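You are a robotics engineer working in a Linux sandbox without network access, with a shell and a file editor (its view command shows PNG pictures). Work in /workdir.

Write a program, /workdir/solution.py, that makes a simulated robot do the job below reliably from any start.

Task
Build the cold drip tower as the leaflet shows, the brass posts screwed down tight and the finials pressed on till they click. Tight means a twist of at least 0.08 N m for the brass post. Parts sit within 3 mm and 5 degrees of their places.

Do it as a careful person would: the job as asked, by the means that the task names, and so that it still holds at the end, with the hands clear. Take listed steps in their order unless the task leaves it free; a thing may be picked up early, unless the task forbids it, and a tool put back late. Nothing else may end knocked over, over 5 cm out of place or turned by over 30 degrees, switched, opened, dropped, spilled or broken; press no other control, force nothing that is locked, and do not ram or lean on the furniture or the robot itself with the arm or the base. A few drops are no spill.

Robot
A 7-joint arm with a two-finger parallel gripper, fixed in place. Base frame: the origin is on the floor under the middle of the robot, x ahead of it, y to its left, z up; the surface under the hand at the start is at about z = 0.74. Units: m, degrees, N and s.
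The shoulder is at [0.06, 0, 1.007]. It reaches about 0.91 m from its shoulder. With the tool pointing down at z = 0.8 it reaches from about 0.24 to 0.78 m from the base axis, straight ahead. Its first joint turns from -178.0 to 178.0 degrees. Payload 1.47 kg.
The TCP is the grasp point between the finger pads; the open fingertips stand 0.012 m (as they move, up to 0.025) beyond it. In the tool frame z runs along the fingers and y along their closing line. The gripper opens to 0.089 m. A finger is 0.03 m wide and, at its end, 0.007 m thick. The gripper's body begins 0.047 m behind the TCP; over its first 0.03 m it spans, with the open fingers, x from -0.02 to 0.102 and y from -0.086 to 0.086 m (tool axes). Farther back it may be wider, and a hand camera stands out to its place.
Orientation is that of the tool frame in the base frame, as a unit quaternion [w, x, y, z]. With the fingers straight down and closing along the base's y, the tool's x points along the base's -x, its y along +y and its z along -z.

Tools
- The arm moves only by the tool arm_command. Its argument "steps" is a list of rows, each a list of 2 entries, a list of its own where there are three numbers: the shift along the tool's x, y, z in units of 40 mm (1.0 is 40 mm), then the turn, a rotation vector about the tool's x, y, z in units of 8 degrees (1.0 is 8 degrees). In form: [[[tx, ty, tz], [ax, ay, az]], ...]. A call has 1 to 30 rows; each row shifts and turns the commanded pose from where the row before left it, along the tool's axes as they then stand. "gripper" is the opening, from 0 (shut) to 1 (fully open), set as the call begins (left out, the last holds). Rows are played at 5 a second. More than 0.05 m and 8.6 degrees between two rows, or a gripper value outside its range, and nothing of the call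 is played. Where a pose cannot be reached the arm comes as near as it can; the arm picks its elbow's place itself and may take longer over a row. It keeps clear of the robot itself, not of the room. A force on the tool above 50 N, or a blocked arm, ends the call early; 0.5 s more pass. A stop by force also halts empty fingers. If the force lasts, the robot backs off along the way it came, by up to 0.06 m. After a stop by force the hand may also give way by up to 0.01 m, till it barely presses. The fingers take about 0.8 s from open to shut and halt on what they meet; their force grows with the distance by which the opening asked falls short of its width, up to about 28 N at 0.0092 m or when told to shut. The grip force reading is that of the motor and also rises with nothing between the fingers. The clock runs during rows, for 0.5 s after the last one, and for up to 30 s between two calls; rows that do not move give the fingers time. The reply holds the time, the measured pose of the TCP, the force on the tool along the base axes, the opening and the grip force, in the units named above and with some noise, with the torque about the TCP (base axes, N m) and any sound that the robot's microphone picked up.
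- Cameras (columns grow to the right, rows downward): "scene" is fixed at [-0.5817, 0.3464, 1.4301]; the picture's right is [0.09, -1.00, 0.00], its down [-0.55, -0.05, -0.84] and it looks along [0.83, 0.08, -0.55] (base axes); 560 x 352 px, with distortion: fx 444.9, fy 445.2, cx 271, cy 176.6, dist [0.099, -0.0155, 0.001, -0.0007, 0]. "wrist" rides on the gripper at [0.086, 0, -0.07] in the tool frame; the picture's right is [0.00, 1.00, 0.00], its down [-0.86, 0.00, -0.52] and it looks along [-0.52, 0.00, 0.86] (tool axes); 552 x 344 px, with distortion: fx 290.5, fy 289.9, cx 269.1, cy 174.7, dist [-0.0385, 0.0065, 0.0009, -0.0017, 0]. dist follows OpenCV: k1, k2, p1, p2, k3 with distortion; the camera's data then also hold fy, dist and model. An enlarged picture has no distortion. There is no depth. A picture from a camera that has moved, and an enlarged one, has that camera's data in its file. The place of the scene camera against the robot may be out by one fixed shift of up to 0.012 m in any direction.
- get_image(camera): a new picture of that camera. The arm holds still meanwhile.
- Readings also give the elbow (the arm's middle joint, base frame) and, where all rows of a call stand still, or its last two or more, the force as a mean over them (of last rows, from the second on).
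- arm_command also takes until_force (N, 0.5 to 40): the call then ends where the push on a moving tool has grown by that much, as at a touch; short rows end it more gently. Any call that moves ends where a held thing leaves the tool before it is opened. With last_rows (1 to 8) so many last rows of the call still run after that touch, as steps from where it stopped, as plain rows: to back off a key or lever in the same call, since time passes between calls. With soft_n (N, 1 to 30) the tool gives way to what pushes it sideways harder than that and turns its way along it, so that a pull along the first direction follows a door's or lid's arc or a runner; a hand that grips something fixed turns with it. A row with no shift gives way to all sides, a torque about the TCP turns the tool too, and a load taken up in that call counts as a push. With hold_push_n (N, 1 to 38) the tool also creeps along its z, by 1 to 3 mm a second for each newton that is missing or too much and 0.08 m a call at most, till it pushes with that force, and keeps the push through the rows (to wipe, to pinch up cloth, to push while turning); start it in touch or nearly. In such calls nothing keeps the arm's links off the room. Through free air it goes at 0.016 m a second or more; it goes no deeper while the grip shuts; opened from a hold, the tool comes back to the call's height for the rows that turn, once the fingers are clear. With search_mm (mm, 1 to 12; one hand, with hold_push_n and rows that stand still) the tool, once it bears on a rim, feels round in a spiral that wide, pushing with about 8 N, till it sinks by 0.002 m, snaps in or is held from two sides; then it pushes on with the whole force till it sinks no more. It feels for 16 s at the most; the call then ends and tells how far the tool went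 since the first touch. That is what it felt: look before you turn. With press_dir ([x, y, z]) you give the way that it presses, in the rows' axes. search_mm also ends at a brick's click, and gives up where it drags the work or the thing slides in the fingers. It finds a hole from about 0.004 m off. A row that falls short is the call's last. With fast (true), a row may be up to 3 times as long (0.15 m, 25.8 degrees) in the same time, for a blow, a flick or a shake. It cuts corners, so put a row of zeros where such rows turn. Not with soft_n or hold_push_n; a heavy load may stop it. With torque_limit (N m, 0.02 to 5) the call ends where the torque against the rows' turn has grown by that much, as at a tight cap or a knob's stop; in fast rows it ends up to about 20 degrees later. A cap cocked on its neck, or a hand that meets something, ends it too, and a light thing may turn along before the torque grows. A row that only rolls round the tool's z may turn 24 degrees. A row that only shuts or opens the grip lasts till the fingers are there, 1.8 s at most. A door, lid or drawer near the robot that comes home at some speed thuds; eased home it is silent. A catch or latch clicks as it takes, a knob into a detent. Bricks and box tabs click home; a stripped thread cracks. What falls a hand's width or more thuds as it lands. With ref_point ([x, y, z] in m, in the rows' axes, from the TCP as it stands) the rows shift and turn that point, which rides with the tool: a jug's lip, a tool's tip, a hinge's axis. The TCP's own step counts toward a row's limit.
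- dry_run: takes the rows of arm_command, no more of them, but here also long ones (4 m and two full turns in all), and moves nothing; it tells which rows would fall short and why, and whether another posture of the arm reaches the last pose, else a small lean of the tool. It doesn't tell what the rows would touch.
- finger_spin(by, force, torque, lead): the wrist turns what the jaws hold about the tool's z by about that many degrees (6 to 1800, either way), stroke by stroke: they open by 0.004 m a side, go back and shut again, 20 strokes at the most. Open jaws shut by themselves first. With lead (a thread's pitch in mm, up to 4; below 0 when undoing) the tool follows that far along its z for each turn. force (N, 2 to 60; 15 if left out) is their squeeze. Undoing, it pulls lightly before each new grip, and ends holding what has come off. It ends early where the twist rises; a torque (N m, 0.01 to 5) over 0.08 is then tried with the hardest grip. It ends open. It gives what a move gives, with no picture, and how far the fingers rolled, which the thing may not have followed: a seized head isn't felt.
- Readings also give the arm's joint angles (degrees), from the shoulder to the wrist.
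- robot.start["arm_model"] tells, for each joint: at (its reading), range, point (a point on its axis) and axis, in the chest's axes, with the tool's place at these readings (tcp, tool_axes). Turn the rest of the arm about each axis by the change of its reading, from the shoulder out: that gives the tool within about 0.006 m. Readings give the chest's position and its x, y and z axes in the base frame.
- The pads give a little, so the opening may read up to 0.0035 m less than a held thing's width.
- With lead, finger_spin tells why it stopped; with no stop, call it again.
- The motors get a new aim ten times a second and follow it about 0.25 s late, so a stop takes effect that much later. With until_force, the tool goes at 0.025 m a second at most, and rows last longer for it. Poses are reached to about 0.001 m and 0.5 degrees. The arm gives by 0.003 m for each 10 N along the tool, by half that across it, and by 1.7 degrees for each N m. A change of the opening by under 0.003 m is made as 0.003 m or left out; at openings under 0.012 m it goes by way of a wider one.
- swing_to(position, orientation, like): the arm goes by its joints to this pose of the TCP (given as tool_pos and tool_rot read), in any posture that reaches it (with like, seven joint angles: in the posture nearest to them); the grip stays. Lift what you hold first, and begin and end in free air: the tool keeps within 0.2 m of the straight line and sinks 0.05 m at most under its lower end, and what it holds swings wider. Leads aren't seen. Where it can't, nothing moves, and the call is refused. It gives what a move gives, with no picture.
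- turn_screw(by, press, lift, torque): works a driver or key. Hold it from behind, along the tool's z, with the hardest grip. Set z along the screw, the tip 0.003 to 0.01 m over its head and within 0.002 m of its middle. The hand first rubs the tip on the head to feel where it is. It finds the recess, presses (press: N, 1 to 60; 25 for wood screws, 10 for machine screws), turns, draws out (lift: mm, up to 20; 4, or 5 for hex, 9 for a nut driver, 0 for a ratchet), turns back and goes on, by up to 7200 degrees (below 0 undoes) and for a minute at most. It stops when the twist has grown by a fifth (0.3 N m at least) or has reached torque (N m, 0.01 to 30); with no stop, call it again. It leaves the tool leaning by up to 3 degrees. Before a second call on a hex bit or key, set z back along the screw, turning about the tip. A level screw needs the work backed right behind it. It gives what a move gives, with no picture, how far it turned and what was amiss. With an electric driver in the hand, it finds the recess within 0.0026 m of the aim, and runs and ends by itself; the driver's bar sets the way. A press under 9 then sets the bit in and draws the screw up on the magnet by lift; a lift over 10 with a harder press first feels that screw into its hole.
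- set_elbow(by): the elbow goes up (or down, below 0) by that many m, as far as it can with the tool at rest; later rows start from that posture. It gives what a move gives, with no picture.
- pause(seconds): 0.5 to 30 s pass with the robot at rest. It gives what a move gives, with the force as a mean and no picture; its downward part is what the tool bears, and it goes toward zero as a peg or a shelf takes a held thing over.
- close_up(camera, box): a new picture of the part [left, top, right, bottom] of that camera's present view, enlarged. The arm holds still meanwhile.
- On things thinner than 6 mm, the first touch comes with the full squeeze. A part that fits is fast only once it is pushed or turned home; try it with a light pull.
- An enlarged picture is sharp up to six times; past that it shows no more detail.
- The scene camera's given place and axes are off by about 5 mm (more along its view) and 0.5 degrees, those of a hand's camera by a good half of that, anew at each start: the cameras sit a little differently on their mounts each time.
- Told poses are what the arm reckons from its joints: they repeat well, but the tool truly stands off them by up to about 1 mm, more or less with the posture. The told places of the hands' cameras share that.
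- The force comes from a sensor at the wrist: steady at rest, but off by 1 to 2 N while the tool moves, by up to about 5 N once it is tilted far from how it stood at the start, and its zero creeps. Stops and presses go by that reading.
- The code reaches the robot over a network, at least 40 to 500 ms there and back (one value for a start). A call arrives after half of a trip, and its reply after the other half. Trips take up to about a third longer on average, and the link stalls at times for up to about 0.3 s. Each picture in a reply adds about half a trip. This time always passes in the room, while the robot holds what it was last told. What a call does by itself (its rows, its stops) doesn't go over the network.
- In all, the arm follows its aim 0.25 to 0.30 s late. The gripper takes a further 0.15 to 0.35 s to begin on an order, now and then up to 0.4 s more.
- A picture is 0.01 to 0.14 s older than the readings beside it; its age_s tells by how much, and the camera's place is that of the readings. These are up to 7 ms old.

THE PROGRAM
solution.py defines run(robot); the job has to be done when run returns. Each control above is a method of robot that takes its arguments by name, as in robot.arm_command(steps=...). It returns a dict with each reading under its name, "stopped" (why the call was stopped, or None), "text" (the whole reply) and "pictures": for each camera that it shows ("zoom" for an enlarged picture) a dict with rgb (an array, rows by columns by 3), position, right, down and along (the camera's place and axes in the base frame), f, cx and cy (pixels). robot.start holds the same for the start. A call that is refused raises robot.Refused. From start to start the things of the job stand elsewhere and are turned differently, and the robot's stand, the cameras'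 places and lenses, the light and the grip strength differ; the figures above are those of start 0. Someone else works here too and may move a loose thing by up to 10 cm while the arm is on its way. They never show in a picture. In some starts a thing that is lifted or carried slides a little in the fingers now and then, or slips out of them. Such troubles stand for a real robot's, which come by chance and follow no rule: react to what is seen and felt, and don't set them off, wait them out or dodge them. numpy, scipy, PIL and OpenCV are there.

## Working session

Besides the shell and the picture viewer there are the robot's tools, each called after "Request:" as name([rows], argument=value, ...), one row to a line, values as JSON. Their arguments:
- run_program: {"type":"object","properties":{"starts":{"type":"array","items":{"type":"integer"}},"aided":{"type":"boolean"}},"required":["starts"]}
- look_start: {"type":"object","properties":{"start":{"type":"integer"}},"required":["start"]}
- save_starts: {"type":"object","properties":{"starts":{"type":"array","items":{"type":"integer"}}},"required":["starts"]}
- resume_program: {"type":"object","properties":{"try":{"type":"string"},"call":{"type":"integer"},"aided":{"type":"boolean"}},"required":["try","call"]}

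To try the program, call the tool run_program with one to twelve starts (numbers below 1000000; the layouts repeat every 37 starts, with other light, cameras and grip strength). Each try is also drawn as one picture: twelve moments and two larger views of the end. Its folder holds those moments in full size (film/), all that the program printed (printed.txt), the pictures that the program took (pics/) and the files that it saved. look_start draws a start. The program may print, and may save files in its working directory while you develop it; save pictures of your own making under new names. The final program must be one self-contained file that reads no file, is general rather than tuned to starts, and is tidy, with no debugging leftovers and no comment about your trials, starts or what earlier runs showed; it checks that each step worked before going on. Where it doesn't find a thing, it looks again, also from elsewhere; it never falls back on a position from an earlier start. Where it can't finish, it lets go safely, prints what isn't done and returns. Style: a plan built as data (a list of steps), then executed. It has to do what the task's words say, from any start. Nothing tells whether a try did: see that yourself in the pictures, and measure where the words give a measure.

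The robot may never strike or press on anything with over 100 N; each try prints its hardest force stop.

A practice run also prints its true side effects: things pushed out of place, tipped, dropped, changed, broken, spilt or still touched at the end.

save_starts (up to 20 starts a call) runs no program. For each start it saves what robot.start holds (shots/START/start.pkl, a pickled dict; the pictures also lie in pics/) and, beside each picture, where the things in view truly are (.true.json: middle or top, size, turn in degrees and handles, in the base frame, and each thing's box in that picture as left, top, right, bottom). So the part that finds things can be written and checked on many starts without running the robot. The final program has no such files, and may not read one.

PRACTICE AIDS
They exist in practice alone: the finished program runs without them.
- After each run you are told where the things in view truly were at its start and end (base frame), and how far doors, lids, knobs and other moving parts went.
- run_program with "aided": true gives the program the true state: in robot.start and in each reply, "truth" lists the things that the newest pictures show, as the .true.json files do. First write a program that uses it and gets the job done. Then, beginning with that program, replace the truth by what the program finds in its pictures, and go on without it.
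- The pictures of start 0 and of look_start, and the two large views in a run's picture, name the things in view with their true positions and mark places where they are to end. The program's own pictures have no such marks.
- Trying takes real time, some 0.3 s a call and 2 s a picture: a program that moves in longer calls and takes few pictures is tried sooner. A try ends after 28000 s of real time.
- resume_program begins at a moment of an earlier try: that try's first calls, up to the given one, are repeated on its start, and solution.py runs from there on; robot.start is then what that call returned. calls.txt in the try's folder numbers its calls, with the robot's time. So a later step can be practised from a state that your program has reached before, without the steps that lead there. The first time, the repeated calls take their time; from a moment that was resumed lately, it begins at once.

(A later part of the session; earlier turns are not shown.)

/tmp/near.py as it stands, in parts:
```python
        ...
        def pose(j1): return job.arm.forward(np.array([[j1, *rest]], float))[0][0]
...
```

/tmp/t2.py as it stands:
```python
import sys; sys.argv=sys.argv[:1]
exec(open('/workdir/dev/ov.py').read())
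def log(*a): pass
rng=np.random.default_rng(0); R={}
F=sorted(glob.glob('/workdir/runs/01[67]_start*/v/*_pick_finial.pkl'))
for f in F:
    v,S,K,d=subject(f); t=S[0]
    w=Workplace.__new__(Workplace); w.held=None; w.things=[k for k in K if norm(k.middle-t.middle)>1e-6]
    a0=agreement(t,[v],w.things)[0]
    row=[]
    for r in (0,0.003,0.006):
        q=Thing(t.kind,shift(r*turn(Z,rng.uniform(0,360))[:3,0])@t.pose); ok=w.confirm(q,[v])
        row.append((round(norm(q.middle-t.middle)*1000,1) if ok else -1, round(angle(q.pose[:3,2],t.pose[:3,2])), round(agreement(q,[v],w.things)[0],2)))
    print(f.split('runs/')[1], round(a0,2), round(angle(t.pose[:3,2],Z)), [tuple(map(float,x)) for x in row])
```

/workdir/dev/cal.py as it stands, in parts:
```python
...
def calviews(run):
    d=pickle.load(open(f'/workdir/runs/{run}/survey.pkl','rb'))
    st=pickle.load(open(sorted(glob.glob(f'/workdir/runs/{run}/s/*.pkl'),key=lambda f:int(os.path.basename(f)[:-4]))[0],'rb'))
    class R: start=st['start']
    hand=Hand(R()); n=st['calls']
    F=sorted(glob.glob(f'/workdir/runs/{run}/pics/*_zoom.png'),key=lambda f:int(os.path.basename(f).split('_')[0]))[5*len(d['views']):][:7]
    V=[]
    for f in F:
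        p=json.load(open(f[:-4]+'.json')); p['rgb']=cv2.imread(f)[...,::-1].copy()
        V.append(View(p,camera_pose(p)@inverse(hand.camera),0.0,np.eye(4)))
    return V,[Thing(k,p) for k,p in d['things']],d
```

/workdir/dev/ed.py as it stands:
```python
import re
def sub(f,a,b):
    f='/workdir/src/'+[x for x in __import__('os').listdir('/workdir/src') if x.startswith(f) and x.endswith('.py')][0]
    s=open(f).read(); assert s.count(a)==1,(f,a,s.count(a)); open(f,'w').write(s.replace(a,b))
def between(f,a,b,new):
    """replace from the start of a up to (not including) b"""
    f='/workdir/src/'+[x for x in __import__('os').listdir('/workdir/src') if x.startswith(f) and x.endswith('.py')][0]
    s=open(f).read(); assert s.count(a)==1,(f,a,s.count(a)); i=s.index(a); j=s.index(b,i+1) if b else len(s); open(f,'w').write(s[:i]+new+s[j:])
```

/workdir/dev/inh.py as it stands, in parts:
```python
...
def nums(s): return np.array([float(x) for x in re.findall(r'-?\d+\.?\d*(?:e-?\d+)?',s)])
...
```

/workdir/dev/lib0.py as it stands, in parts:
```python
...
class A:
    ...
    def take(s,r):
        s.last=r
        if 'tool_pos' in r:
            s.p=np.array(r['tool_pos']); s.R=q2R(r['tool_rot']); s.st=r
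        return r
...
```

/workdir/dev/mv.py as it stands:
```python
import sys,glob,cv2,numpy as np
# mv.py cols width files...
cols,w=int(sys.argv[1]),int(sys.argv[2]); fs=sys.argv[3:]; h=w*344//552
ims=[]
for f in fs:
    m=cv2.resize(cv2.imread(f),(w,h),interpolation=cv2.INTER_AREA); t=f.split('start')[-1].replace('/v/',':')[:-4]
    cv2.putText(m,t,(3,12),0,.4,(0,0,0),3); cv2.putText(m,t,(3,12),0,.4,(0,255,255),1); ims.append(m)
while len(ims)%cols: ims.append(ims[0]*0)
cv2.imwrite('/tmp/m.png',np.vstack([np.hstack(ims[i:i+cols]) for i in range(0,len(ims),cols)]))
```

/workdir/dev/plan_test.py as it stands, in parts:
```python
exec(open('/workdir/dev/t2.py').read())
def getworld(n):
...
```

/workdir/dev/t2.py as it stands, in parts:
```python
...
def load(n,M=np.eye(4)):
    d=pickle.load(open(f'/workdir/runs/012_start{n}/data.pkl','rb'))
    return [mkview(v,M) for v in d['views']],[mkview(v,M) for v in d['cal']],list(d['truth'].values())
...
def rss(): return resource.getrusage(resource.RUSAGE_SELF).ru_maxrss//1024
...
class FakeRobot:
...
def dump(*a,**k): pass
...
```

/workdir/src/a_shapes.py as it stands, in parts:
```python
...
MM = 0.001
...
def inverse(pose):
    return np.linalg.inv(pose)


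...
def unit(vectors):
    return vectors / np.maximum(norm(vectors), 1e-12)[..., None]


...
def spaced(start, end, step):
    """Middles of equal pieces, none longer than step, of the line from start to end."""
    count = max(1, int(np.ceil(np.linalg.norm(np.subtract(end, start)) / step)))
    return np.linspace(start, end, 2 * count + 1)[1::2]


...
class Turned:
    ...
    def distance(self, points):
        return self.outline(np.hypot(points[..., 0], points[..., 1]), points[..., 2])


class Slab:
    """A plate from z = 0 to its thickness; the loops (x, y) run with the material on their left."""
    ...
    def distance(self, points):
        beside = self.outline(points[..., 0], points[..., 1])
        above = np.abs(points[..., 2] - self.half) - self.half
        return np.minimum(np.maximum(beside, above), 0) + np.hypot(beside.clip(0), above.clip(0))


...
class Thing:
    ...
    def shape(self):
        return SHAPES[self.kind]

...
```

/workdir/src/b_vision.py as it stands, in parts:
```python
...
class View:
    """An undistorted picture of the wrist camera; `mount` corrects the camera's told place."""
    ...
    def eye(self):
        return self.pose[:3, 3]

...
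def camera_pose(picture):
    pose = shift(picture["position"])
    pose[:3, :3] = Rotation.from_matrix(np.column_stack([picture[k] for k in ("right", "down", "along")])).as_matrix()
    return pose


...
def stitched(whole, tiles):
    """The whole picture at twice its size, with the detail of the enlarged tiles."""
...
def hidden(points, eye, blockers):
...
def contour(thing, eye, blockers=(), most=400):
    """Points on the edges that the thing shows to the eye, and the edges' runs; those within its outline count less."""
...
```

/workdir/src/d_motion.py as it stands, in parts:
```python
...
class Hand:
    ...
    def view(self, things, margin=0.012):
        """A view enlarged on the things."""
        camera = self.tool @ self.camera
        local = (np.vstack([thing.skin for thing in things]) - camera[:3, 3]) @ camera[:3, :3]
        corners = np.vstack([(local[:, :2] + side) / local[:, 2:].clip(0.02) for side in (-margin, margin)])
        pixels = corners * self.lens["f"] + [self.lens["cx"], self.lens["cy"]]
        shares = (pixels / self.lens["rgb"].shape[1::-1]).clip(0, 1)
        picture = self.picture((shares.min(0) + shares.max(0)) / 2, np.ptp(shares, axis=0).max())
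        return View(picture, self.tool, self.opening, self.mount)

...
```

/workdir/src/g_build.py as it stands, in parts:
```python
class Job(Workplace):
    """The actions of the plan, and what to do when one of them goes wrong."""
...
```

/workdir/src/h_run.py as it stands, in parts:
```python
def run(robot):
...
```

View /workdir/runs/036_start27/film.png

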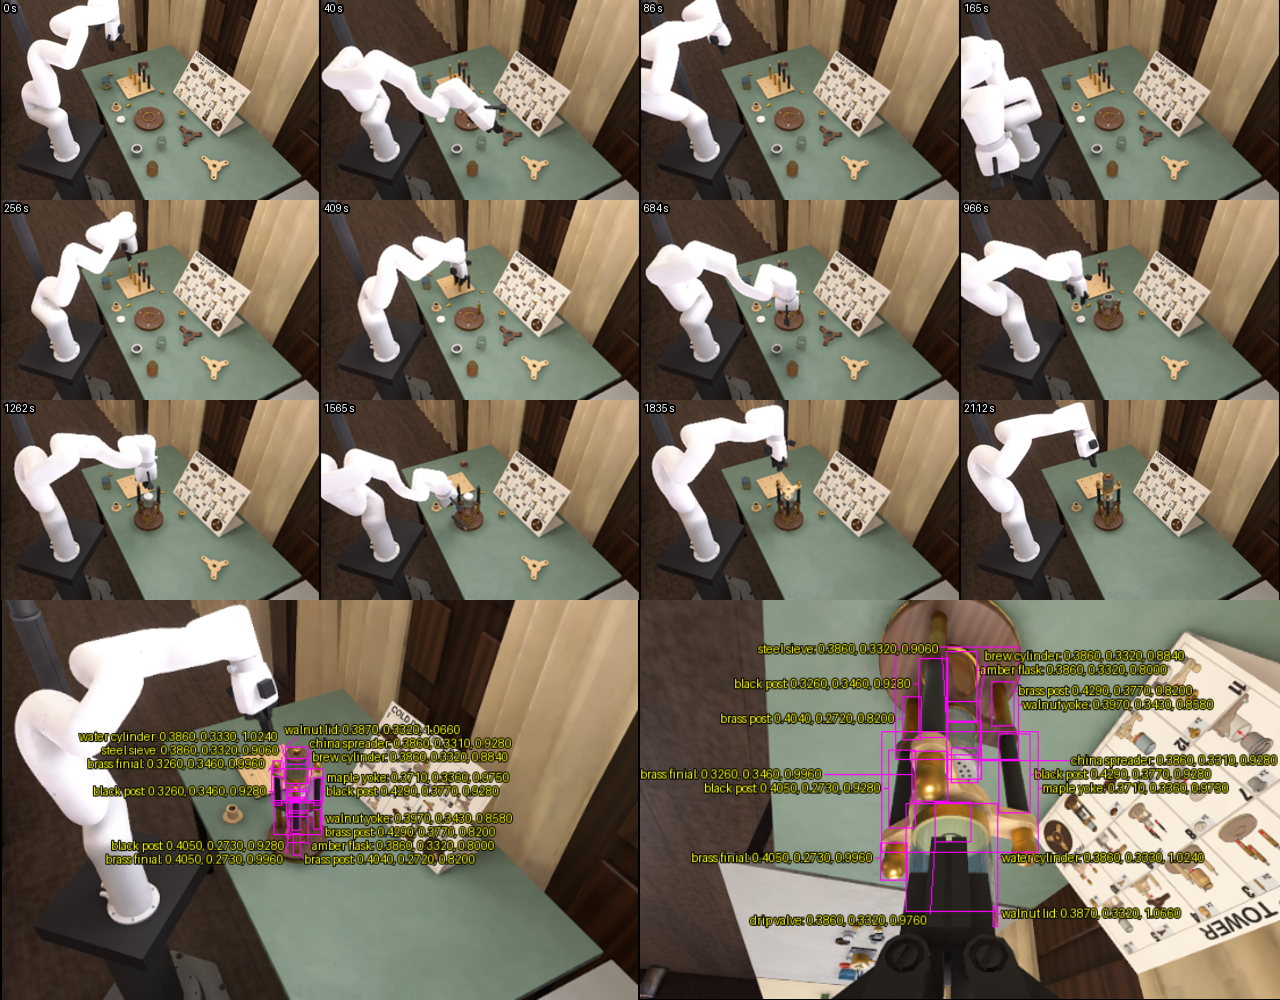

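```bash
cd /workdir && ls runs/036_start29/pics/*.png | sed 's/.*\///; s/_zoom.png//' | tr '\n' ' '; echo; for d in 27 28 29; do ls runs/036_start$d/pics/*.png | wc -l; du -sm runs/036_start$d/pics; grep -c close_up runs/036_start$d/calls.txt; done; cat runs/036_start29/pics/460_zoom.json; stat -c '%n %z' runs/036_start29/pics/*.png | awk '{print substr($1,23,3), substr($3,1,8)}' | tail -95 | awk 'NR%5==1' | tr '\n' ';'
```

```text
000_scene.png 000_wrist.png 009 010 011 012 013 018 019 020 021 022 026 027 028 029 030 034 035 036 037 038 042 043 044 045 046 050 051 052 053 054 058 059 060 061 062 067 068 069 070 071 078 079 080 081 082 086 087 088 089 090 095 096 097 098 099 105 106 107 108 109 115 117 118 119 120 126 127 128 129 130 137 142 146 149 153 157 162 168 177 178 184 187 197 201 209 210 217 220 228 232 239 240 247 250 258 263 272 273 280 284 291 292 297 301 310 311 316 319 331 332 333 334 335 338 339 340 341 342 345 346 347 348 349 354 355 356 357 358 361 362 363 364 365 368 369 370 371 372 375 376 377 378 379 382 383 384 385 386 389 390 391 392 393 396 397 398 399 400 405 406 407 408 409 414 415 416 417 418 422 423 424 425 426 429 430 431 432 433 437 438 439 440 441 446 447 448 449 450 456 457 458 459 460 
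284
75	runs/036_start27/pics
282
183
48	runs/036_start28/pics
181
195
45	runs/036_start29/pics
{"position": [0.231, -0.4028, 1.2035], "right": [-0.923, -0.3849, -0.0005], "down": [-0.358, 0.8579, 0.3684], "along": [-0.1413, 0.3403, -0.9296], "f": 523.0, "cx": 20.0, "cy": 27.9, "age_s": 0.025}280 08:24:32;301 08:25:12;331 08:26:21;338 08:26:27;345 08:26:33;354 08:42:09;361 08:42:16;368 08:42:21;375 08:42:26;382 08:42:31;389 08:42:36;396 08:42:42;405 08:42:48;414 08:42:55;422 08:43:00;429 08:43:06;437 08:43:11;446 08:43:18;456 08:43:24;grep: runs/036_start29/calls.txt: No such file or directory
```

```bash
cd /workdir && python3 dev/mv.py 3 520 runs/036_start29/pics/{316,319,331,338,345,348}_zoom.png; for d in runs/035_*; do echo $d $(ls $d/pics/*.png | wc -l) $(stat -c '%z' $d/pics | cut -c12-19) $(stat -c '%z' $d/printed.txt | cut -c12-19); done
```

```text
runs/035_start26 79 07:23:25 07:14:34
runs/035_start27 79 07:23:12 07:14:33
runs/035_start28 79 07:23:10 07:14:11
runs/035_start29 79 07:22:35 07:14:22
runs/035_start30 79 07:22:36 07:14:11
runs/035_start31 79 07:22:17 07:14:11
runs/035_start32 79 07:21:56 07:14:35
runs/035_start33 79 07:23:02 07:14:23
runs/035_start34 79 07:22:50 07:14:23
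runs/035_start35 79 07:21:34 07:14:22
runs/035_start36 79 07:22:17 07:14:11
```

View /tmp/m.png

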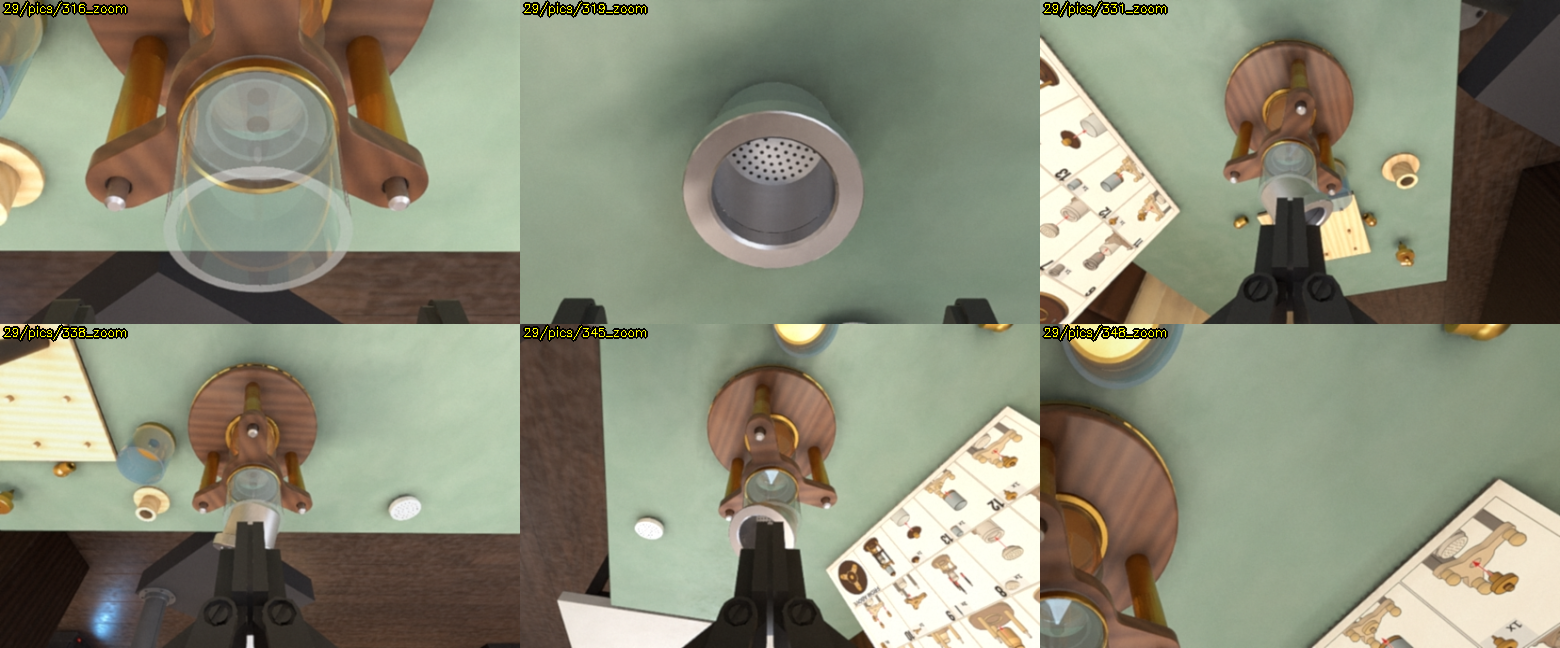

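```bash
cd /workdir && for d in runs/026_start4[5-7] runs/033_start2[45]; do grep -m1 STEP $d/log.txt; grep END $d/log.txt; done; cat src/b_vision.py
```

```text
STEP put the brass post at corner 1 t 216.3 real 1154 calls 133
END [] real 2222 cpu 381 rss 346
STEP put the brass post at corner 1 t 166.9 real 1172 calls 133
END [] real 2297 cpu 452 rss 337


# ---------------------------------------------------------------- the hand

FINGER = np.array([(0, 0), (8, 0), (8, -19), (13, -19), (14, -36), (24, -40), (34, -55), (34, -75), (0, -75)]) * MM
FINGER_HALF_WIDTH = 0.016
WIDEST = 0.089


def fingertip(opening):
    """How far the fingertips stand beyond the TCP: they swing on links of 55 mm."""
    return np.sqrt(0.055 ** 2 - (opening / 2 - 0.0089) ** 2) - 0.0294


def finger_sections(opening, outline, count):
    """Sections through both fingers, in the tool frame."""
    y, z = (outline + [opening / 2, fingertip(opening)]).T
    return np.array([np.column_stack([x + 0 * y, side * y, z]) for side in (-1, 1)
                     for x in np.linspace(-FINGER_HALF_WIDTH, FINGER_HALF_WIDTH, count)])


# ---------------------------------------------------------------- pictures

class View:
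    """An undistorted picture of the wrist camera; `mount` corrects the camera's told place."""

    def __init__(self, picture, tool, opening, mount):
        self.rgb = np.uint8(picture["rgb"])
        self.f, self.centre = picture["f"], np.array([picture["cx"], picture["cy"]])
        self.told, self.mount = camera_pose(picture), mount
        self.pose = self.told @ mount
        self.fields = {}
        blocked = np.ones(self.rgb.shape[:2], np.uint8)
        blocked[3:-3, 3:-3] = 0
        grown = FINGER + 0.001 * np.sign(FINGER - [0.004, -0.01])
        for section in carry(tool, finger_sections(opening, grown, 17)):
            cv2.fillPoly(blocked, [np.int32(self.project(section))], 1)
        self.open = cv2.dilate(blocked, np.ones((5, 5))) == 0

    @property
    def eye(self):
        return self.pose[:3, 3]

    def project(self, points):
        local = (points - self.eye) @ self.pose[:3, :3]
        return local[..., :2] / local[..., 2:].clip(0.01) * self.f + self.centre

    def across(self, points, ways):
        """Vectors in the picture, square to the edges that run through these points and as long as they look."""
        return (self.project(points + MM * ways) - self.project(points))[:, ::-1] * [1, -1]

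    def pixel_size(self, point):
        return max(0.01, (point - self.eye) @ self.pose[:3, 2]) / self.f

    def shows(self, points):
        return lookup(self.open, self.project(points))

    def edge_field(self, scale):
        """Per pixel: the doubled direction of its edge, as long as the edge is clear, and whether it is in sight."""
        if scale not in self.fields:
            small = cv2.resize(np.float32(self.rgb), None, fx=1 / scale, fy=1 / scale, interpolation=cv2.INTER_AREA)
            small = cv2.GaussianBlur(np.sqrt(small + 20), (0, 0), 0.7)
            small -= 0.6 * small.mean(2, keepdims=True)
            gx, gy = (cv2.Sobel(small, -1, *order, scale=0.125) for order in ((1, 0), (0, 1)))
            xx, yy, xy = (cv2.GaussianBlur((a * b).sum(2), (0, 0), 0.7) for a, b in ((gx, gx), (gy, gy), (gx, gy)))
            energy = xx + yy + 4 * np.percentile(xx + yy, 30) + 0.0015
            sight = cv2.resize(np.float32(self.open), small.shape[1::-1], interpolation=cv2.INTER_AREA) > 0.99
            field = np.dstack([xx - yy, 2 * xy, energy]) * (sight / energy)[..., None]
            self.fields[scale] = np.int8(np.round(100 * field))
        return self.fields[scale]

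    def without(self, things):
        """The same view with the pixels of these things out of sight."""
        view, free = copy(self), np.uint8(self.open)
        for thing in things:
            if self.shows(thing.skin).any():
                cv2.fillConvexPoly(free, cv2.convexHull(np.int32(self.project(thing.skin) + 0.5)), 0)
        view.open = cv2.erode(free, np.ones((3, 3))) > 0
        return view

    @cached_property
    def soft(self):
        """The picture at half its size."""
        return cv2.pyrDown(self.rgb)


def colour(rgb):
    """The logarithms of green over red, of green over blue, and of green."""
    logs = np.log(rgb + np.float32(4))
    return logs[..., 1:2] - logs[..., [0, 2, 1]] * np.float32([1, 1, 0])


def camera_pose(picture):
    pose = shift(picture["position"])
    pose[:3, :3] = Rotation.from_matrix(np.column_stack([picture[k] for k in ("right", "down", "along")])).as_matrix()
    return pose


def lookup(image, pixels):
    column, row = ((pixels[..., i] + 0.5).astype(np.int32).clip(0, image.shape[1 - i] - 1) for i in (0, 1))
    return image[row, column]


def stitched(whole, tiles):
    """The whole picture at twice its size, with the detail of the enlarged tiles."""
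    sharp = dict(whole, f=2 * whole["f"], cx=2 * whole["cx"], cy=2 * whole["cy"])
    size = 2 * np.array(whole["rgb"].shape[1::-1])

    def laid(picture, image):
        scale = sharp["f"] / picture["f"]
        onto = [[scale, 0, sharp["cx"] - scale * picture["cx"]], [0, scale, sharp["cy"] - scale * picture["cy"]]]
        return cv2.warpAffine(np.float32(image), np.array(onto), size, flags=cv2.INTER_CUBIC)

    coarse = laid(whole, whole["rgb"])
    total, weights = 0.01 * coarse, 0.01
    for tile in tiles:
        inner = np.pad(np.ones(np.array(tile["rgb"].shape[:2]) - 6, np.uint8), 3)
        weight = laid(tile, cv2.distanceTransform(inner, cv2.DIST_C, 3).clip(0, 30))[..., None].clip(0)
        detail = laid(tile, tile["rgb"])
        total = total + weight * detail * (coarse * weight).sum((0, 1)) / (detail * weight).sum((0, 1))
        weights = weights + weight
    return dict(sharp, rgb=(total / weights + 0.5).clip(0, 255))


# ---------------------------------------------------------------- matching models to pictures

def hidden(points, eye, blockers):
    rays, behind = unit(eye - points), np.zeros(len(points), bool)
    for blocker in blockers:
        reach = blocker.shape.size / 2
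        nearest = ((blocker.middle - points) * rays).sum(1)
        near = (norm(points + nearest[:, None] * rays - blocker.middle) < reach) & (nearest > -reach) & ~behind
        if near.any():
            steps = (nearest[near, None] + spaced(-reach, reach, max(0.0025, reach / 25))).clip(0)
            depths = blocker.distance(points[near, None] + steps[..., None] * rays[near, None], with_glass=False)
            behind[near] = depths.min(1) < -0.0001
    return behind


def contour(thing, eye, blockers=(), most=400):
    """Points on the edges that the thing shows to the eye, and the edges' runs; those within its outline count less."""
    shape, axes = thing.shape, thing.pose[:3, :3]
    toward = (eye - thing.pose[:3, 3]) @ axes - shape.points
    first, second = (np.einsum("ij,ij->i", normals, toward) > 0 for normals in shape.normals)
    drawn = spread_out(np.flatnonzero((first != second) | (shape.sharp & first)), most)
    lifted = carry(thing.pose, shape.points[drawn] + 0.0006 * shape.outward[drawn])
    seen = ~hidden(lifted, eye, [thing, *(other for other in blockers if other is not thing)])
    drawn, lifted = drawn[seen], lifted[seen]
    inner = (first & second)[drawn] | hidden(lifted, 2 * lifted - eye, [thing])
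    return carry(thing.pose, shape.points[drawn]), shape.ways[drawn] @ axes.T * np.where(inner, 0.25, 1)[:, None]


def agreement(thing, views, blockers=(), offsets=np.zeros((1, 3)), slack=0.001, fewest=0.3):
    """For each shift of the thing: how well the pictures show its edges, from 0 (by chance) to 1.

    With less of it in sight than `fewest` whole contours, the value falls off.
    """
    total, sight = np.zeros((2, len(offsets)))
    for view in views:
        if not view.shows(thing.skin[::10]).any():
            continue
        points, ways = contour(thing, view.eye, blockers, 400 if len(offsets) < 30 else 130)
        if len(points) < 8:
            continue
        across, pixels = view.across(points, ways), view.project(points + offsets[:, None])
        (nx, ny), weights = unit(across).T, norm(across) / norm(across).sum() * lookup(view.open, pixels)
        scale = 2 ** (round(2 * np.log2(max(1, slack / view.pixel_size(thing.middle)))) / 2)
        doubled_x, doubled_y, clear = np.moveaxis(lookup(view.edge_field(scale), (pixels + 0.5) / scale - 0.5), -1, 0)
        total += (weights * (doubled_x * (nx * nx - ny * ny) + doubled_y * (2 * nx * ny))).sum(1) / 100
        sight += (weights * clear).sum(1) / 100
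    return total / np.maximum(sight, fewest)


def nearest_edges(view, pixels, across, reach):
    """How far along `across` the likeliest edge lies from each pixel, and how clear it is."""
    steps = np.arange(-int(2 * reach) - 4, int(2 * reach) + 5) / 2
    line = np.float32(pixels[:, None] + steps[:, None] * across[:, None])
    side = np.float32(across[:, None, ::-1] * [1, -1])
    colours = np.mean([cv2.remap(view.rgb, line + k * side, None, cv2.INTER_CUBIC) for k in range(-2, 3)], axis=0)
    colours = cv2.GaussianBlur(colours, (5, 1), 1.0)
    slope = norm(colours[:, 2:] - colours[:, :-2])
    before, middle, after = slope[:, :-2], slope[:, 1:-1], slope[:, 2:]
    places = steps[2:-2] + (before - after) / np.minimum(before - 2 * middle + after, -1e-6) / 4
    clear = np.where((middle >= before) & (middle > after), middle ** 2 / (middle ** 2 + 50), 0)
    best = np.argmax(clear * np.exp(-2 * (places.clip(-99, 99) / reach) ** 2), axis=1)
    rows = np.arange(len(best))
    return places[rows, best].clip(-reach, reach), clear[rows, best]


def screw(values):
    return shift(values[:3]) @ turn(np.degrees(values[3:]))


def freedom(shifts, turns):
    """Spreads of a pose: along three axes in mm, about them in degrees."""
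    return np.r_[np.multiply(shifts, MM), np.radians(turns)] + 1e-9


RIGID = freedom((0, 0, 0), (0, 0, 0))


def fit(things, views, spread, blockers=(), axes=np.eye(3), reaches=(3, 2, 1.3, 0.8, 0.6), mount_spread=RIGID):
    """Moves the things as one body onto the pictures' edges. Returns what the camera's mount is off by."""
    spreads, moved, mount = np.r_[spread, mount_spread], np.zeros(12), np.eye(4)
    for reach in reaches:
        frame = shift(np.mean([thing.middle for thing in things], axis=0))
        frame[:3, :3] = axes
        slopes, gaps, weights = [np.zeros((0, 12))], [[]], [[]]
        for view, thing in product(views, things):
            points, ways = contour(thing, view.eye, [*blockers, *things])
            shown = view.shows(points)
            if shown.sum() < 5:
                continue
            points, across = points[shown], unit(view.across(points[shown], ways[shown]))
            pixels, size = view.project(points), view.pixel_size(thing.middle)
            span = max(1.5, reach * MM / size)
            gap, clear = nearest_edges(view, pixels, across, span)
            normal = np.column_stack([across, -(across * (pixels - view.centre)).sum(1) / view.f])
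            camera, rays = view.pose[:3, :3], points - view.eye
            pull = normal @ camera.T * (view.f / (rays @ camera[:, 2]))[:, None]
            slopes.append(np.hstack([pull @ axes, np.cross(points - frame[:3, 3], pull) @ axes,
                                     -pull @ camera, -np.cross(rays, pull) @ camera]))
            gaps.append(gap)
            weights.append(clear / (1 + (2.5 * gap / span) ** 2) / (1 + (0.0008 / size) ** 2))
        slope, gap, weight = np.vstack(slopes) * spreads, np.concatenate(gaps), np.concatenate(weights)
        weighted = slope.T * weight
        step = np.linalg.solve(weighted @ slope + np.eye(12), weighted @ gap - moved / spreads) * spreads
        moved += step
        for thing in things:
            thing.pose = frame @ screw(step[:6]) @ inverse(frame) @ thing.pose
        mount = mount @ screw(step[6:])
        for view in views:
            view.pose = view.pose @ screw(step[6:])
    return mountgrep: runs/026_start4[5-7]/log.txt: No such file or directory
grep: runs/026_start4[5-7]/log.txt: No such file or directory
```

```bash
cd /workdir && sed -n '12,60p' dev/t2.py; sed -n '205,298p' src/a_shapes.py
```

```text
    d=pickle.load(open(f'/workdir/runs/012_start{n}/data.pkl','rb'))
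    return [mkview(v,M) for v in d['views']],[mkview(v,M) for v in d['cal']],list(d['truth'].values())
def draw(view,things,blockers=None,col=(255,0,255),k=1):
    m=cv2.resize(np.uint8(view.rgb),None,fx=k,fy=k,interpolation=cv2.INTER_CUBIC)
    o=cv2.resize(np.uint8(view.open),None,fx=k,fy=k)==0; m[o]=m[o]//2+np.uint8([0,0,60])
    for t in things:
        P,W=contour(t,view.eye,things if blockers is None else blockers)
        for u in (view.project(P)+.5)*k-.5:
            if np.abs(u).max()<5000: cv2.circle(m,tuple(np.int32(u*16)),8,col,-1,cv2.LINE_AA,4)
    return m
def rss(): return resource.getrusage(resource.RUSAGE_SELF).ru_maxrss//1024
STARTS=[38,2,41,42,45,9,14]
def world(n):
    c=pickle.load(open(f'/workdir/runs/012_start{n}/cal.pkl','rb'))
    V,C,T=load(n,c['M'])
    return V,C,T,[Thing(k,p) for k,p in c['things']]
def crop(view,things,centre,half=0.06,size=300,**k):
    m=draw(view,things,**k); u=view.project(np.array([centre]))[0]; r=int(half/view.pixel_size(np.array(centre)))
    m=cv2.getRectSubPix(m,(2*r,2*r),tuple(map(float,u)))
    return cv2.resize(m,(size,size),interpolation=cv2.INTER_CUBIC)
def seeing(V,p): return [v for v in V if (0<v.project(np.array([p]))[0]).all() and (v.project(np.array([p]))[0]<v.rgb.shape[1::-1]).all()]
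class FakeRobot:
    class Refused(Exception): pass
    def __init__(s,n): s.start=pickle.load(open(f'/workdir/shots/{n}/start.pkl','rb'))
def fakeview(h,tool,opening=0):
    c=tool@h.camera; L=h.lens
    return View(dict(rgb=np.zeros_like(L['rgb']),f=L['f'],cx=L['cx'],cy=L['cy'],position=c[:3,3],right=c[:3,0],down=c[:3,1],along=c[:3,2]),tool,opening,np.eye(4))

def log(*a): print(*a)
def dump(*a,**k): pass
def unpack(d):
    v=View.__new__(View); v.rgb=cv2.imdecode(d['png'],1); v.f,v.centre,v.told,v.pose=d['f'],d['centre'],d['told'],d['pose']; v.fields={}
    v.open=np.unpackbits(d['open'])[:v.rgb.shape[0]*v.rgb.shape[1]].reshape(v.rgb.shape[:2])>0
    return v
def dumped(path):
    d=pickle.load(open(path if path.startswith('/') else '/workdir/runs/'+path,'rb'))
    return [unpack(v) for v in d['views']],[Thing(k,p) for k,p in d['things']],d
def offline(path,n=0):
    V,K,d=dumped(path); r=FakeRobot(n); r.start={**r.start,**d['start']}; w=globals().get('Job',Workplace)(r); w.top=Tabletop(V); w.things=K; w.hand.mount=d['mount']
    return w,V,d
def show(*a,**k): pass
def save(*a,**k): pass
                footing = min(way @ (mass - start), way @ (end - mass))
                if way[1] > -0.01 and way[0] < 0.99 and footing > 0.08 * self.resting(tilt)[2, 3]:
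                    tilts.append(tilt)
        return tilts

    def yaws(self, tilt, step):
        """Turns about the vertical, `step` apart, that give all the ways it can look at that tilt."""
        return spaced(0, self.period or (360 if 1 < tilt < 179 else 0), step)


@dataclass(eq=False)
class Thing:
    """A shape in a place; the origin of a part is the middle of its foot."""
    kind: str
    pose: np.ndarray

    @property
    def shape(self):
        return SHAPES[self.kind]

    @property
    def middle(self):
        return self.pose[:3, 3] + self.pose[:3, 2] * self.shape.height / 2

    @property
    def skin(self):
        return carry(self.pose, self.shape.skin)

    def distance(self, points, with_glass=True):
        return self.shape.distance((points - self.pose[:3, 3]) @ self.pose[:3, :3], with_glass)


def arc(radius, first, last, centre=(0, 0)):
    around = np.radians(spaced(first, last, min(20, 170 / radius)))
    return np.column_stack([np.cos(around), np.sin(around)]) * radius + centre


def rectangle(left, near, right, far):
    return [(left, near), (right, near), (right, far), (left, far)]


def pegs(radius, height, feet):
    peg = Turned([(0, 0), (radius, 0), (radius, height - 1), (radius - 1, height), (0, height)])
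    for foot in feet:
        peg.place = shift(np.array(foot) * MM)
        yield copy(peg)


def post(shoulder):
    top = shoulder + 23
    return Shape(Turned([(0, 14), (4.5, 14), (4.5, 0), (8.4, 0), (9, 0.6), (9, shoulder - 0.6), (8.4, shoulder),
                         (4, shoulder), (4, top - 2), (2.5, top), (0, top)]))


def yoke(bore):
    arm = np.vstack([arc(31.5, -60, -24.4), [(28.7, -13), (62, -13)], arc(13, -90, 90, (62, 0)),
                     [(62, 13), (28.7, 13)], arc(31.5, 24.4, 60)])
    thirds = [turn(Z, degrees)[:2, :2].T for degrees in (0, 120, 240)]
    holes = [arc(5, 360, 0, (62, 0)) @ third for third in thirds]
    return Shape(Slab([np.vstack([arm @ third for third in thirds]), arc(bore, 360, 0), *holes], 12), period=120)


CORNERS = [turn(Z, degrees) @ shift(62 * MM * X) for degrees in (0, 120, 240)]
SHAPES = {
    "base": Shape(Turned([(0, 0), (85, 0), (85, 22.5), (83.5, 24), (34.8, 24), (34.8, 30), (31, 30), (30, 24),
                          (0, 24)]),
                  *pegs(4, 13.2, [corner[:3, 3] / MM + 24 * Z for corner in CORNERS]), period=120),
    "rack": Shape(Slab([rectangle(-100, -95, 100, 95)], 12),
                  faint=pegs(3.7, 8, product((-70, 0, 70), (-65, 0, 65), [12])), period=180),
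    "leaflet": Shape(Slab([rectangle(-210, 0, 210, 300)], 3, turn(X, 60)),
                     Slab([rectangle(-210, 0, 210, 186)], 2), period=360),
    "robot": Shape(Turned([(0, 0), (70, 0), (70, 180), (95, 220), (95, 320), (0, 320)])),
    "cup": Shape(Turned([(0, 0), (30, 0), (30, 7), (16, 7), (16, 37), (10.5, 37), (10.5, 7), (0, 7)])),
    "brass post": post(88),
    "black post": post(105),
    "walnut yoke": yoke(17.7),
    "maple yoke": yoke(9.8),
    "flask": Shape(Turned([(0, 0), (26.5, 0), (28, 1.5), (28, 45.5), (20, 62), (20, 72), (17.3, 72), (17, 62),
                           (0, 62)])),
    "brew cylinder": Shape(Turned([(0, 0), (16.5, 0), (16.5, 15), (27, 15), (27, 69), (23.6, 69), (23.6, 19),
                                   (0, 19)], glass=True),
                           Turned([(27, 20), (27, 18), (27.5, 18), (27.5, 23), (27, 23), (27, 20)])),
    "sieve": Shape(Turned([(0, 0), (20.3, 0), (22, 2), (22, 34), (27, 34), (27, 43), (19.5, 43), (18.4, 42),
                           (18.2, 3), (0, 3)])),
    "spreader": Shape(Turned([(0, 0), (17.5, 0), (17.5, 8), (24, 8), (24, 17), (0, 17)])),
    "finial": Shape(Turned([(0, 12), (4.3, 12), (4.3, 1.2), (5.5, 0), (8.5, 0), (9, 0.5), (9, 12.5), (8.5, 12.5),
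                            (10.5, 16.5), (10.5, 22), (8, 27), (3.5, 29), (0, 29)])),
    "valve": Shape(Turned([(0, 0), (1.5, 0), (3, 13), (8, 13), (9, 14), (9, 30), (19, 30), (19, 38.4), (18.4, 39),
                           (6, 39), (6, 47.5), (4.5, 49), (0, 49)])),
    "water cylinder": Shape(Turned([(7, 5), (7, 0), (29, 0), (29, 10), (7, 10), (7, 5)]),
                            Turned([(29, 10), (29, 68), (26.3, 68), (26.3, 10)], glass=True)),
    "lid": Shape(Turned([(0, 0), (25, 0), (25, 6.6), (28.9, 6.6), (28.9, 11.8), (28, 13), (8, 13), (10, 19), (10, 27),
                         (8, 29), (0, 29)])),
}
```

```bash
cd /workdir && sed -n '20,204p' src/a_shapes.py; cat > dev/frompics.py <<'E'
import sys; sys.argv=sys.argv[:1]
exec(open('/workdir/dev/t2.py').read())
import json,glob
class Pics:
    def __init__(s,run):
        s.dir=f'/workdir/runs/{run}/pics/'; s.job=Job(FakeRobot(0)); s.nums=sorted(int(os.path.basename(f).split('_')[0]) for f in glob.glob(s.dir+'*_zoom.png'))
    def pic(s,n):
        return dict(json.load(open(s.dir+f'{n:03d}_zoom.json')),rgb=cv2.imread(s.dir+f'{n:03d}_zoom.png')[...,::-1].copy())
    def view(s,n,opening=0,wide=False):
        p=s.pic(n)
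        if wide: i=s.nums.index(n); p=stitched(p,[s.pic(k) for k in s.nums[i+1:i+5]])
        return View(p,camera_pose(p)@inverse(s.job.hand.camera),opening,s.job.hand.mount)
    def wides(s,first,count):
        i=s.nums.index(first); return [s.view(n,0,True) for n in s.nums[i:i+5*count:5]]
    def begin(s):
        w=s.job; queue=[s.wides(s.nums[0],14),[s.view(n) for n in s.nums[70:77]]]
        w.views_from=lambda *a: queue.pop(0); w.hand.call=lambda *a,**k: None
        w.begin(); return w
E
cat > /tmp/t.py <<'E'
exec(open('/workdir/dev/frompics.py').read())
import cProfile,pstats
P=Pics('036_start29'); print('rss',rss(), time.process_time())
cProfile.run('w=P.begin()','/tmp/prof'); print('rss',rss())
pstats.Stats('/tmp/prof').sort_stats('cumtime').print_stats(28)
pickle.dump(dict(things=[(t.kind,t.pose) for t in w.things],mount=w.hand.mount,corners=w.top.corners,colour=w.top.colour),open('/tmp/w29.pkl','wb'))
E
python3 /tmp/t.py | grep -v "^ search\|^$" | cut -c1-130
```

```text
MM = 0.001
TABLE = 0.74
X, Y, Z = np.eye(3)


# ---------------------------------------------------------------- poses (4 x 4 matrices)

def shift(offset):
    pose = np.eye(4)
    pose[:3, 3] = offset
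    return pose


def turn(axis, degrees=1.0):
    pose = np.eye(4)
    pose[:3, :3] = Rotation.from_rotvec(np.radians(degrees) * np.asarray(axis)).as_matrix()
    return pose


def inverse(pose):
    return np.linalg.inv(pose)


def carry(poses, points):
    """The points as moved by a pose, or by each of several."""
    return points @ np.swapaxes(poses[..., :3, :3], -1, -2) + poses[..., None, :3, 3]


def norm(vectors):
    return np.linalg.norm(vectors, axis=-1)


def unit(vectors):
    return vectors / np.maximum(norm(vectors), 1e-12)[..., None]


def rotation_vector(start, end):
    return Rotation.from_matrix(start[:3, :3].T @ end[:3, :3]).as_rotvec(degrees=True)


def angle(a, b):
    return np.degrees(np.arccos(np.clip((unit(a) * unit(b)).sum(-1), -1, 1)))


def azimuth_of(vector):
    return np.degrees(np.arctan2(vector[1], vector[0]))


def spread_out(items, count):
    """About that many of the items, from all over them."""
    return items[np.arange(len(items)) * 0.618 % 1 * len(items) < count]


def spaced(start, end, step):
    """Middles of equal pieces, none longer than step, of the line from start to end."""
    count = max(1, int(np.ceil(np.linalg.norm(np.subtract(end, start)) / step)))
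    return np.linspace(start, end, 2 * count + 1)[1::2]


# ---------------------------------------------------------------- solids

class Outline:
    """Signed distance to closed plane curves, negative inside."""
    MARGIN = 100

    def __init__(self, loops):
        corners = np.vstack(loops)
        self.cell = max(0.25, np.ptp(corners, axis=0).max() / 500)
        self.low = corners.min(0) - self.MARGIN
        size = ((corners.max(0) + self.MARGIN - self.low) / self.cell).astype(int)
        inside = np.zeros(size[::-1], np.uint8)
        cv2.fillPoly(inside, [np.int32(16 * (loop - self.low) / self.cell) for loop in loops], 1, shift=4)
        outer, inner = (cv2.distanceTransform(m, cv2.DIST_L2, 5) for m in (1 - inside, inside))
        self.table = np.float16((outer - inner + inside) * self.cell)

    def __call__(self, a, b):
        column, row = (((v / MM - low) / self.cell + 0.5).astype(int).clip(0, size - 1)
                       for v, low, size in zip((a, b), self.low, self.table.shape[::-1]))
        return self.table[row, column].astype(float) * MM


class Turned:
    """A body of revolution about z; the profile (r, z) runs with the material on its left.

    Each short piece of its edges is a row of four vectors: place, run, and the normals of the faces that meet.
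    """

    def __init__(self, profile, place=np.eye(4), glass=False):
        profile = np.array(profile, float)
        self.place, self.glass = place, glass
        self.outline = Outline([profile, profile * [-1, 1]])
        step = np.clip(np.ptp(profile, axis=0).max() / 20, 1.5, 4)
        normals = unit(np.diff(profile, axis=0))[:, ::-1] * [1, -1]
        edges = []
        for corner, before, after in zip(profile[1:], normals, normals[1:]):
            around = spaced(0, 2 * np.pi, min(step / corner[0], 0.4))
            level = self.swept([2 * np.pi * corner[0] / len(around), 0], around + np.pi / 2)
            edges.append([self.swept(corner, around), level, self.swept(before, around), self.swept(after, around)])
        around, half = np.radians(np.arange(0, 360, 7.5)), np.radians(3.75)
        for start, end, normal in zip(profile, profile[1:], normals):
            points = spaced(start, end, step)
            for point in points:
                edges.append([self.swept(point, around), self.swept((end - start) / len(points), around),
                              self.swept(normal, around - half), self.swept(normal, around + half)])
        self.edges = np.concatenate([np.stack(edge, 1) for edge in edges])

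    @staticmethod
    def swept(point, around):
        return np.column_stack([point[0] * np.cos(around), point[0] * np.sin(around), point[1] + 0 * around])

    def distance(self, points):
        return self.outline(np.hypot(points[..., 0], points[..., 1]), points[..., 2])


class Slab:
    """A plate from z = 0 to its thickness; the loops (x, y) run with the material on their left."""

    def __init__(self, loops, thickness, place=np.eye(4)):
        loops = [np.array(loop, float) for loop in loops]
        self.place, self.half, self.glass = place, thickness * MM / 2, False
        self.outline = Outline(loops)
        step = max(3, np.ptp(loops[0], axis=0).max() / 40)
        edges = []
        for loop in loops:
            corners = np.column_stack([loop, np.zeros(len(loop))])
            ends = np.roll(corners, -1, axis=0)
            normals = np.cross(unit(ends - corners), Z)
            for start, end, normal, before in zip(corners, ends, normals, np.roll(normals, 1, axis=0)):
                points, heights = spaced(start, end, step), spaced(0, thickness, step)
                for point in points:
                    edges.append([point, (end - start) / len(points), normal, -Z])
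                    edges.append([point + thickness * Z, (end - start) / len(points), normal, Z])
                edges += [[start + z * Z, thickness / len(heights) * Z, before, normal] for z in heights]
        self.edges = np.array(edges)

    def distance(self, points):
        beside = self.outline(points[..., 0], points[..., 1])
        above = np.abs(points[..., 2] - self.half) - self.half
        return np.minimum(np.maximum(beside, above), 0) + np.hypot(beside.clip(0), above.clip(0))


class Shape:
    """A solid made of pieces, and of faint ones that aren't looked for in pictures.

    It looks the same after a turn by `period` about z (0: after any turn).
    """

    def __init__(self, *pieces, faint=(), period=0):
        self.pieces, self.period = (*pieces, *faint), period
        edges = []
        for piece in pieces:
            placed = piece.edges @ piece.place[:3, :3].T
            placed[:, 0] = placed[:, 0] * MM + piece.place[:3, 3]
            edges.append(placed)
        self.points, self.ways, *self.normals = np.concatenate(edges).transpose(1, 0, 2)
        self.sharp = angle(*self.normals) > 35
        self.outward = unit(sum(self.normals))
        self.skin = self.points[np.unique(np.round(self.points / 0.006), axis=0, return_index=True)[1]]
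        self.core = 0.35 * self.skin.mean(0) + 0.65 * spread_out(self.skin, 17)
        self.filling = 0.15 * self.skin.mean(0) + 0.85 * spread_out(self.skin, 50)
        self.height = self.points[:, 2].max()
        self.radius = norm(self.points[:, :2]).max()
        self.size = np.hypot(2 * self.radius, self.height)

    def distance(self, points, with_glass=True):
        return np.min([piece.distance((points - piece.place[:3, 3]) @ piece.place[:3, :3])
                       for piece in self.pieces if with_glass or not piece.glass], axis=0)

    def resting(self, tilt):
        """Its pose on a level support at z = 0, with its middle over the origin."""
        pose = turn(Y, tilt) @ shift(-self.height / 2 * Z)
        return shift(-carry(pose, self.points)[:, 2].min() * Z) @ pose

    @cached_property
    def stable_tilts(self):
        """The tilts at which it stays on a level support; upright comes first."""
        tilts = [0]
        if not self.period:
            section = np.float32([norm(self.points[:, :2]), self.points[:, 2]]).T
            hull = cv2.approxPolyDP(cv2.convexHull(np.vstack([section, section * np.float32([-1, 1])])), 3e-4, True)
            mass = [0, self.skin[:, 2].mean()]
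            for start, end in zip(hull[:, 0], np.roll(hull[:, 0], -1, axis=0)):
                way = unit(end - start)
                tilt = np.degrees(np.arctan2(abs(way[1]), way[0]))
rss 155 1.233818104
calibrated 7 0.952 [ 0.2806 -1.4105 -4.0631] [0.0256 0.3106 0.0315]
rss 336
Sun Jan  3 09:34:17 2027    /tmp/prof
         30088273 function calls (30017707 primitive calls) in 318.659 seconds
   Ordered by: cumulative time
   List reduced from 401 to 28 due to restriction <28>
   ncalls  tottime  percall  cumtime  percall filename:lineno(function)
        1    0.000    0.000  318.659  318.659 {built-in method builtins.exec}
        1    0.000    0.000  318.659  318.659 <string>:1(<module>)
        1    0.000    0.000  318.659  318.659 <string>:15(begin)
        1    0.000    0.000  311.334  311.334 f_job:255(begin)
    41250    8.319    0.000  229.153    0.006 b_vision:140(contour)
    82500   29.943    0.000  213.504    0.003 b_vision:127(hidden)
     4796    6.703    0.001  196.581    0.041 b_vision:153(agreement)
        1    0.000    0.000  180.560  180.560 f_job:239(find_base)
        2    0.002    0.001  174.289   87.145 f_job:229(search)
       17    0.022    0.001  171.255   10.074 c_search:177(find)
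   106023   10.038    0.000  170.000    0.002 a_shapes:233(distance)
   106023   34.613    0.000  159.916    0.002 a_shapes:185(distance)
        1    0.000    0.000  136.166  136.166 f_job:215(calibrate)
        1    0.000    0.000  136.165  136.165 c_search:118(best_calibration)
       14    0.002    0.000  136.165    9.726 c_search:105(calibration)
280038/209478    0.190    0.000  116.904    0.001 {built-in method builtins.max}
     1680    0.015    0.000  116.592    0.069 c_search:114(<lambda>)
   297789   31.158    0.000  100.021    0.000 a_shapes:131(distance)
      191    0.002    0.000   89.130    0.467 c_search:196(match)
      280    1.471    0.005   87.129    0.311 b_vision:202(fit)
   353992   36.739    0.000   81.487    0.000 a_shapes:96(__call__)
      191    0.020    0.000   70.766    0.371 c_search:50(settle)
     2485    0.778    0.000   68.170    0.027 c_search:227(leads)
  1061976   21.039    0.000   38.193    0.000 a_shapes:97(<genexpr>)
  1555356    1.139    0.000   19.771    0.000 {method 'clip' of 'numpy.ndarray' objects}
    56203    6.003    0.000   19.395    0.000 a_shapes:156(distance)
       49    0.017    0.000   18.362    0.375 c_search:64(home_in)
```

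```bash
cd /workdir && cat > /tmp/e.py <<'E'
exec(open('/workdir/dev/ed.py').read())
between('a','''        self.table = np.float16((outer - inner + inside) * self.cell)''','''

class Turned:''','''        self.table = np.int16(np.round(20 * (outer - inner + inside)))

    def __call__(self, a, b):
        column, row = ((v / (MM * self.cell) + float(0.5 - low / self.cell)).clip(0, size - 1).astype(np.int32)
                       for v, low, size in zip((a, b), self.low, self.table.shape[::-1]))
        return self.table.take(row * self.table.shape[1] + column) * np.float32(MM * self.cell / 20)
''')
sub('a','self.cell = max(0.25, np.ptp(corners, axis=0).max() / 500)','self.cell = max(0.25, float(np.ptp(corners, axis=0).max()) / 500)')
sub('a','''class Turned:
    """A body of revolution about z; the profile (r, z) runs with the material on its left.

    Each short piece of its edges is a row of four vectors: place, run, and the normals of the faces that meet.
    """
''','''class Piece:
    """A simple solid. Each short bit of its `edges` is four vectors: place, run, and the normals of the two faces."""

    @cached_property
    def ball(self):
        """The centre and the radius of a ball round it."""
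        points = self.edges[:, 0] * MM
        centre = (points.min(0) + points.max(0)) / 2
        return centre, norm(points - centre).max()

    def blocks(self, points, eye):
        """Whether it stands between each of the points and the eye."""
        (centre, reach), rays = self.ball, unit(eye - points)
        nearest = ((centre - points) * rays).sum(1)
        near = (norm(points + nearest[:, None] * rays - centre) < reach) & (nearest > -reach)
        if near.any():
            steps = np.float32(nearest[near, None] + spaced(-reach, reach, max(0.0025, reach / 25))).clip(0)
            probes = np.float32(points[near].T)[..., None] + steps * np.float32(rays[near].T)[..., None]
            near[near] = self.distance(np.moveaxis(probes, 0, -1)).min(1) < -0.0001
        return near


class Turned(Piece):
    """A body of revolution about z; the profile (r, z) runs with the material on its left."""
''')
sub('a','class Slab:','class Slab(Piece):')
sub('a','self.outline(np.hypot(points[..., 0], points[..., 1]), points[..., 2])','self.outline(np.sqrt(points[..., 0] ** 2 + points[..., 1] ** 2), points[..., 2])')
sub('a','np.hypot(beside.clip(0), above.clip(0))','np.sqrt(beside.clip(0) ** 2 + above.clip(0) ** 2)')
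sub('a','''    def distance(self, points, with_glass=True):
        return np.min([piece.distance((points - piece.place[:3, 3]) @ piece.place[:3, :3])
                       for piece in self.pieces if with_glass or not piece.glass], axis=0)
''','''    def distance(self, points):
        return np.min([piece.distance(local(piece.place, points)) for piece in self.pieces], axis=0)
''')
sub('a','''    def distance(self, points, with_glass=True):
        return self.shape.distance((points - self.pose[:3, 3]) @ self.pose[:3, :3], with_glass)
''','''    def distance(self, points):
        return self.shape.distance(local(self.pose, points))
''')
sub('a','''def norm(vectors):''','''def local(pose, points):
    """The points in the frame of the pose."""
    return (points - pose[:3, 3]) @ pose[:3, :3]


def norm(vectors):''')
between('b','def hidden(points, eye, blockers):','def contour(','''def hidden(points, eye, blockers):
    rays, behind = unit(points - eye), np.zeros(len(points), bool)
    for blocker in blockers:
        way = blocker.middle - eye
        if (way @ way - (rays @ way) ** 2 < blocker.shape.size ** 2 / 4).any():
            for piece in (piece for piece in blocker.shape.pieces if not piece.glass):
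                frame = blocker.pose @ piece.place
                behind[~behind] = piece.blocks(local(frame, points[~behind]), local(frame, eye))
    return behind


''')
sub('b','''        local = (points - self.eye) @ self.pose[:3, :3]
        return local[..., :2] / local[..., 2:].clip(0.01) * self.f + self.centre''','''        points = local(self.pose, points)
        return points[..., :2] / points[..., 2:].clip(0.01) * self.f + self.centre''')
sub('d','''        camera = self.tool @ self.camera
        local = (np.vstack([thing.skin for thing in things]) - camera[:3, 3]) @ camera[:3, :3]
        corners = np.vstack([(local[:, :2] + side) / local[:, 2:].clip(0.02) for side in (-margin, margin)])''','''        points = local(self.tool @ self.camera, np.vstack([thing.skin for thing in things]))
        corners = np.vstack([(points[:, :2] + side) / points[:, 2:].clip(0.02) for side in (-margin, margin)])''')
E
python3 /tmp/e.py; grep -n "local\b" src/*.py | grep -v "local(" ; cp /tmp/w29.pkl /tmp/w29_old.pkl; sed -i "s/sort_stats('cumtime').print_stats(28)/sort_stats('tottime').print_stats(16)/" /tmp/t.py; python3 /tmp/t.py | grep -v "^ search\|^$" | cut -c1-130
```

```text
rss 153 1.014933873Traceback (most recent call last):
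  File "/tmp/t.py", line 4, in <module>
    cProfile.run('w=P.begin()','/tmp/prof'); print('rss',rss())
    ~~~~~~~~~~~~^^^^^^^^^^^^^^^^^^^^^^^^^^^
    return _pyprofile._Utils(Profile).run(statement, filename, sort)
           ~~~~~~~~~~~~~~~~~~~~~~~~~~~~~~^^^^^^^^^^^^^^^^^^^^^^^^^^^
    prof.run(statement)
    ~~~~~~~~^^^^^^^^^^^
    return self.runctx(cmd, dict, dict)
           ~~~~~~~~~~~^^^^^^^^^^^^^^^^^
    exec(cmd, globals, locals)
    ~~~~^^^^^^^^^^^^^^^^^^^^^^
  File "<string>", line 1, in <module>
  File "<string>", line 18, in begin
  File "f_job", line 257, in begin
  File "f_job", line 244, in find_base
  File "f_job", line 236, in search
  File "c_search", line 180, in find
  File "c_search", line 240, in leads
  File "b_vision", line 160, in agreement
  File "b_vision", line 147, in contour
  File "b_vision", line 131, in hidden
ValueError: matmul: Input operand 1 has a mismatch in its core dimension 0, with gufunc signature (n?,k),(k,m?)->(n?,m?) (size 367 is different from 3)
```

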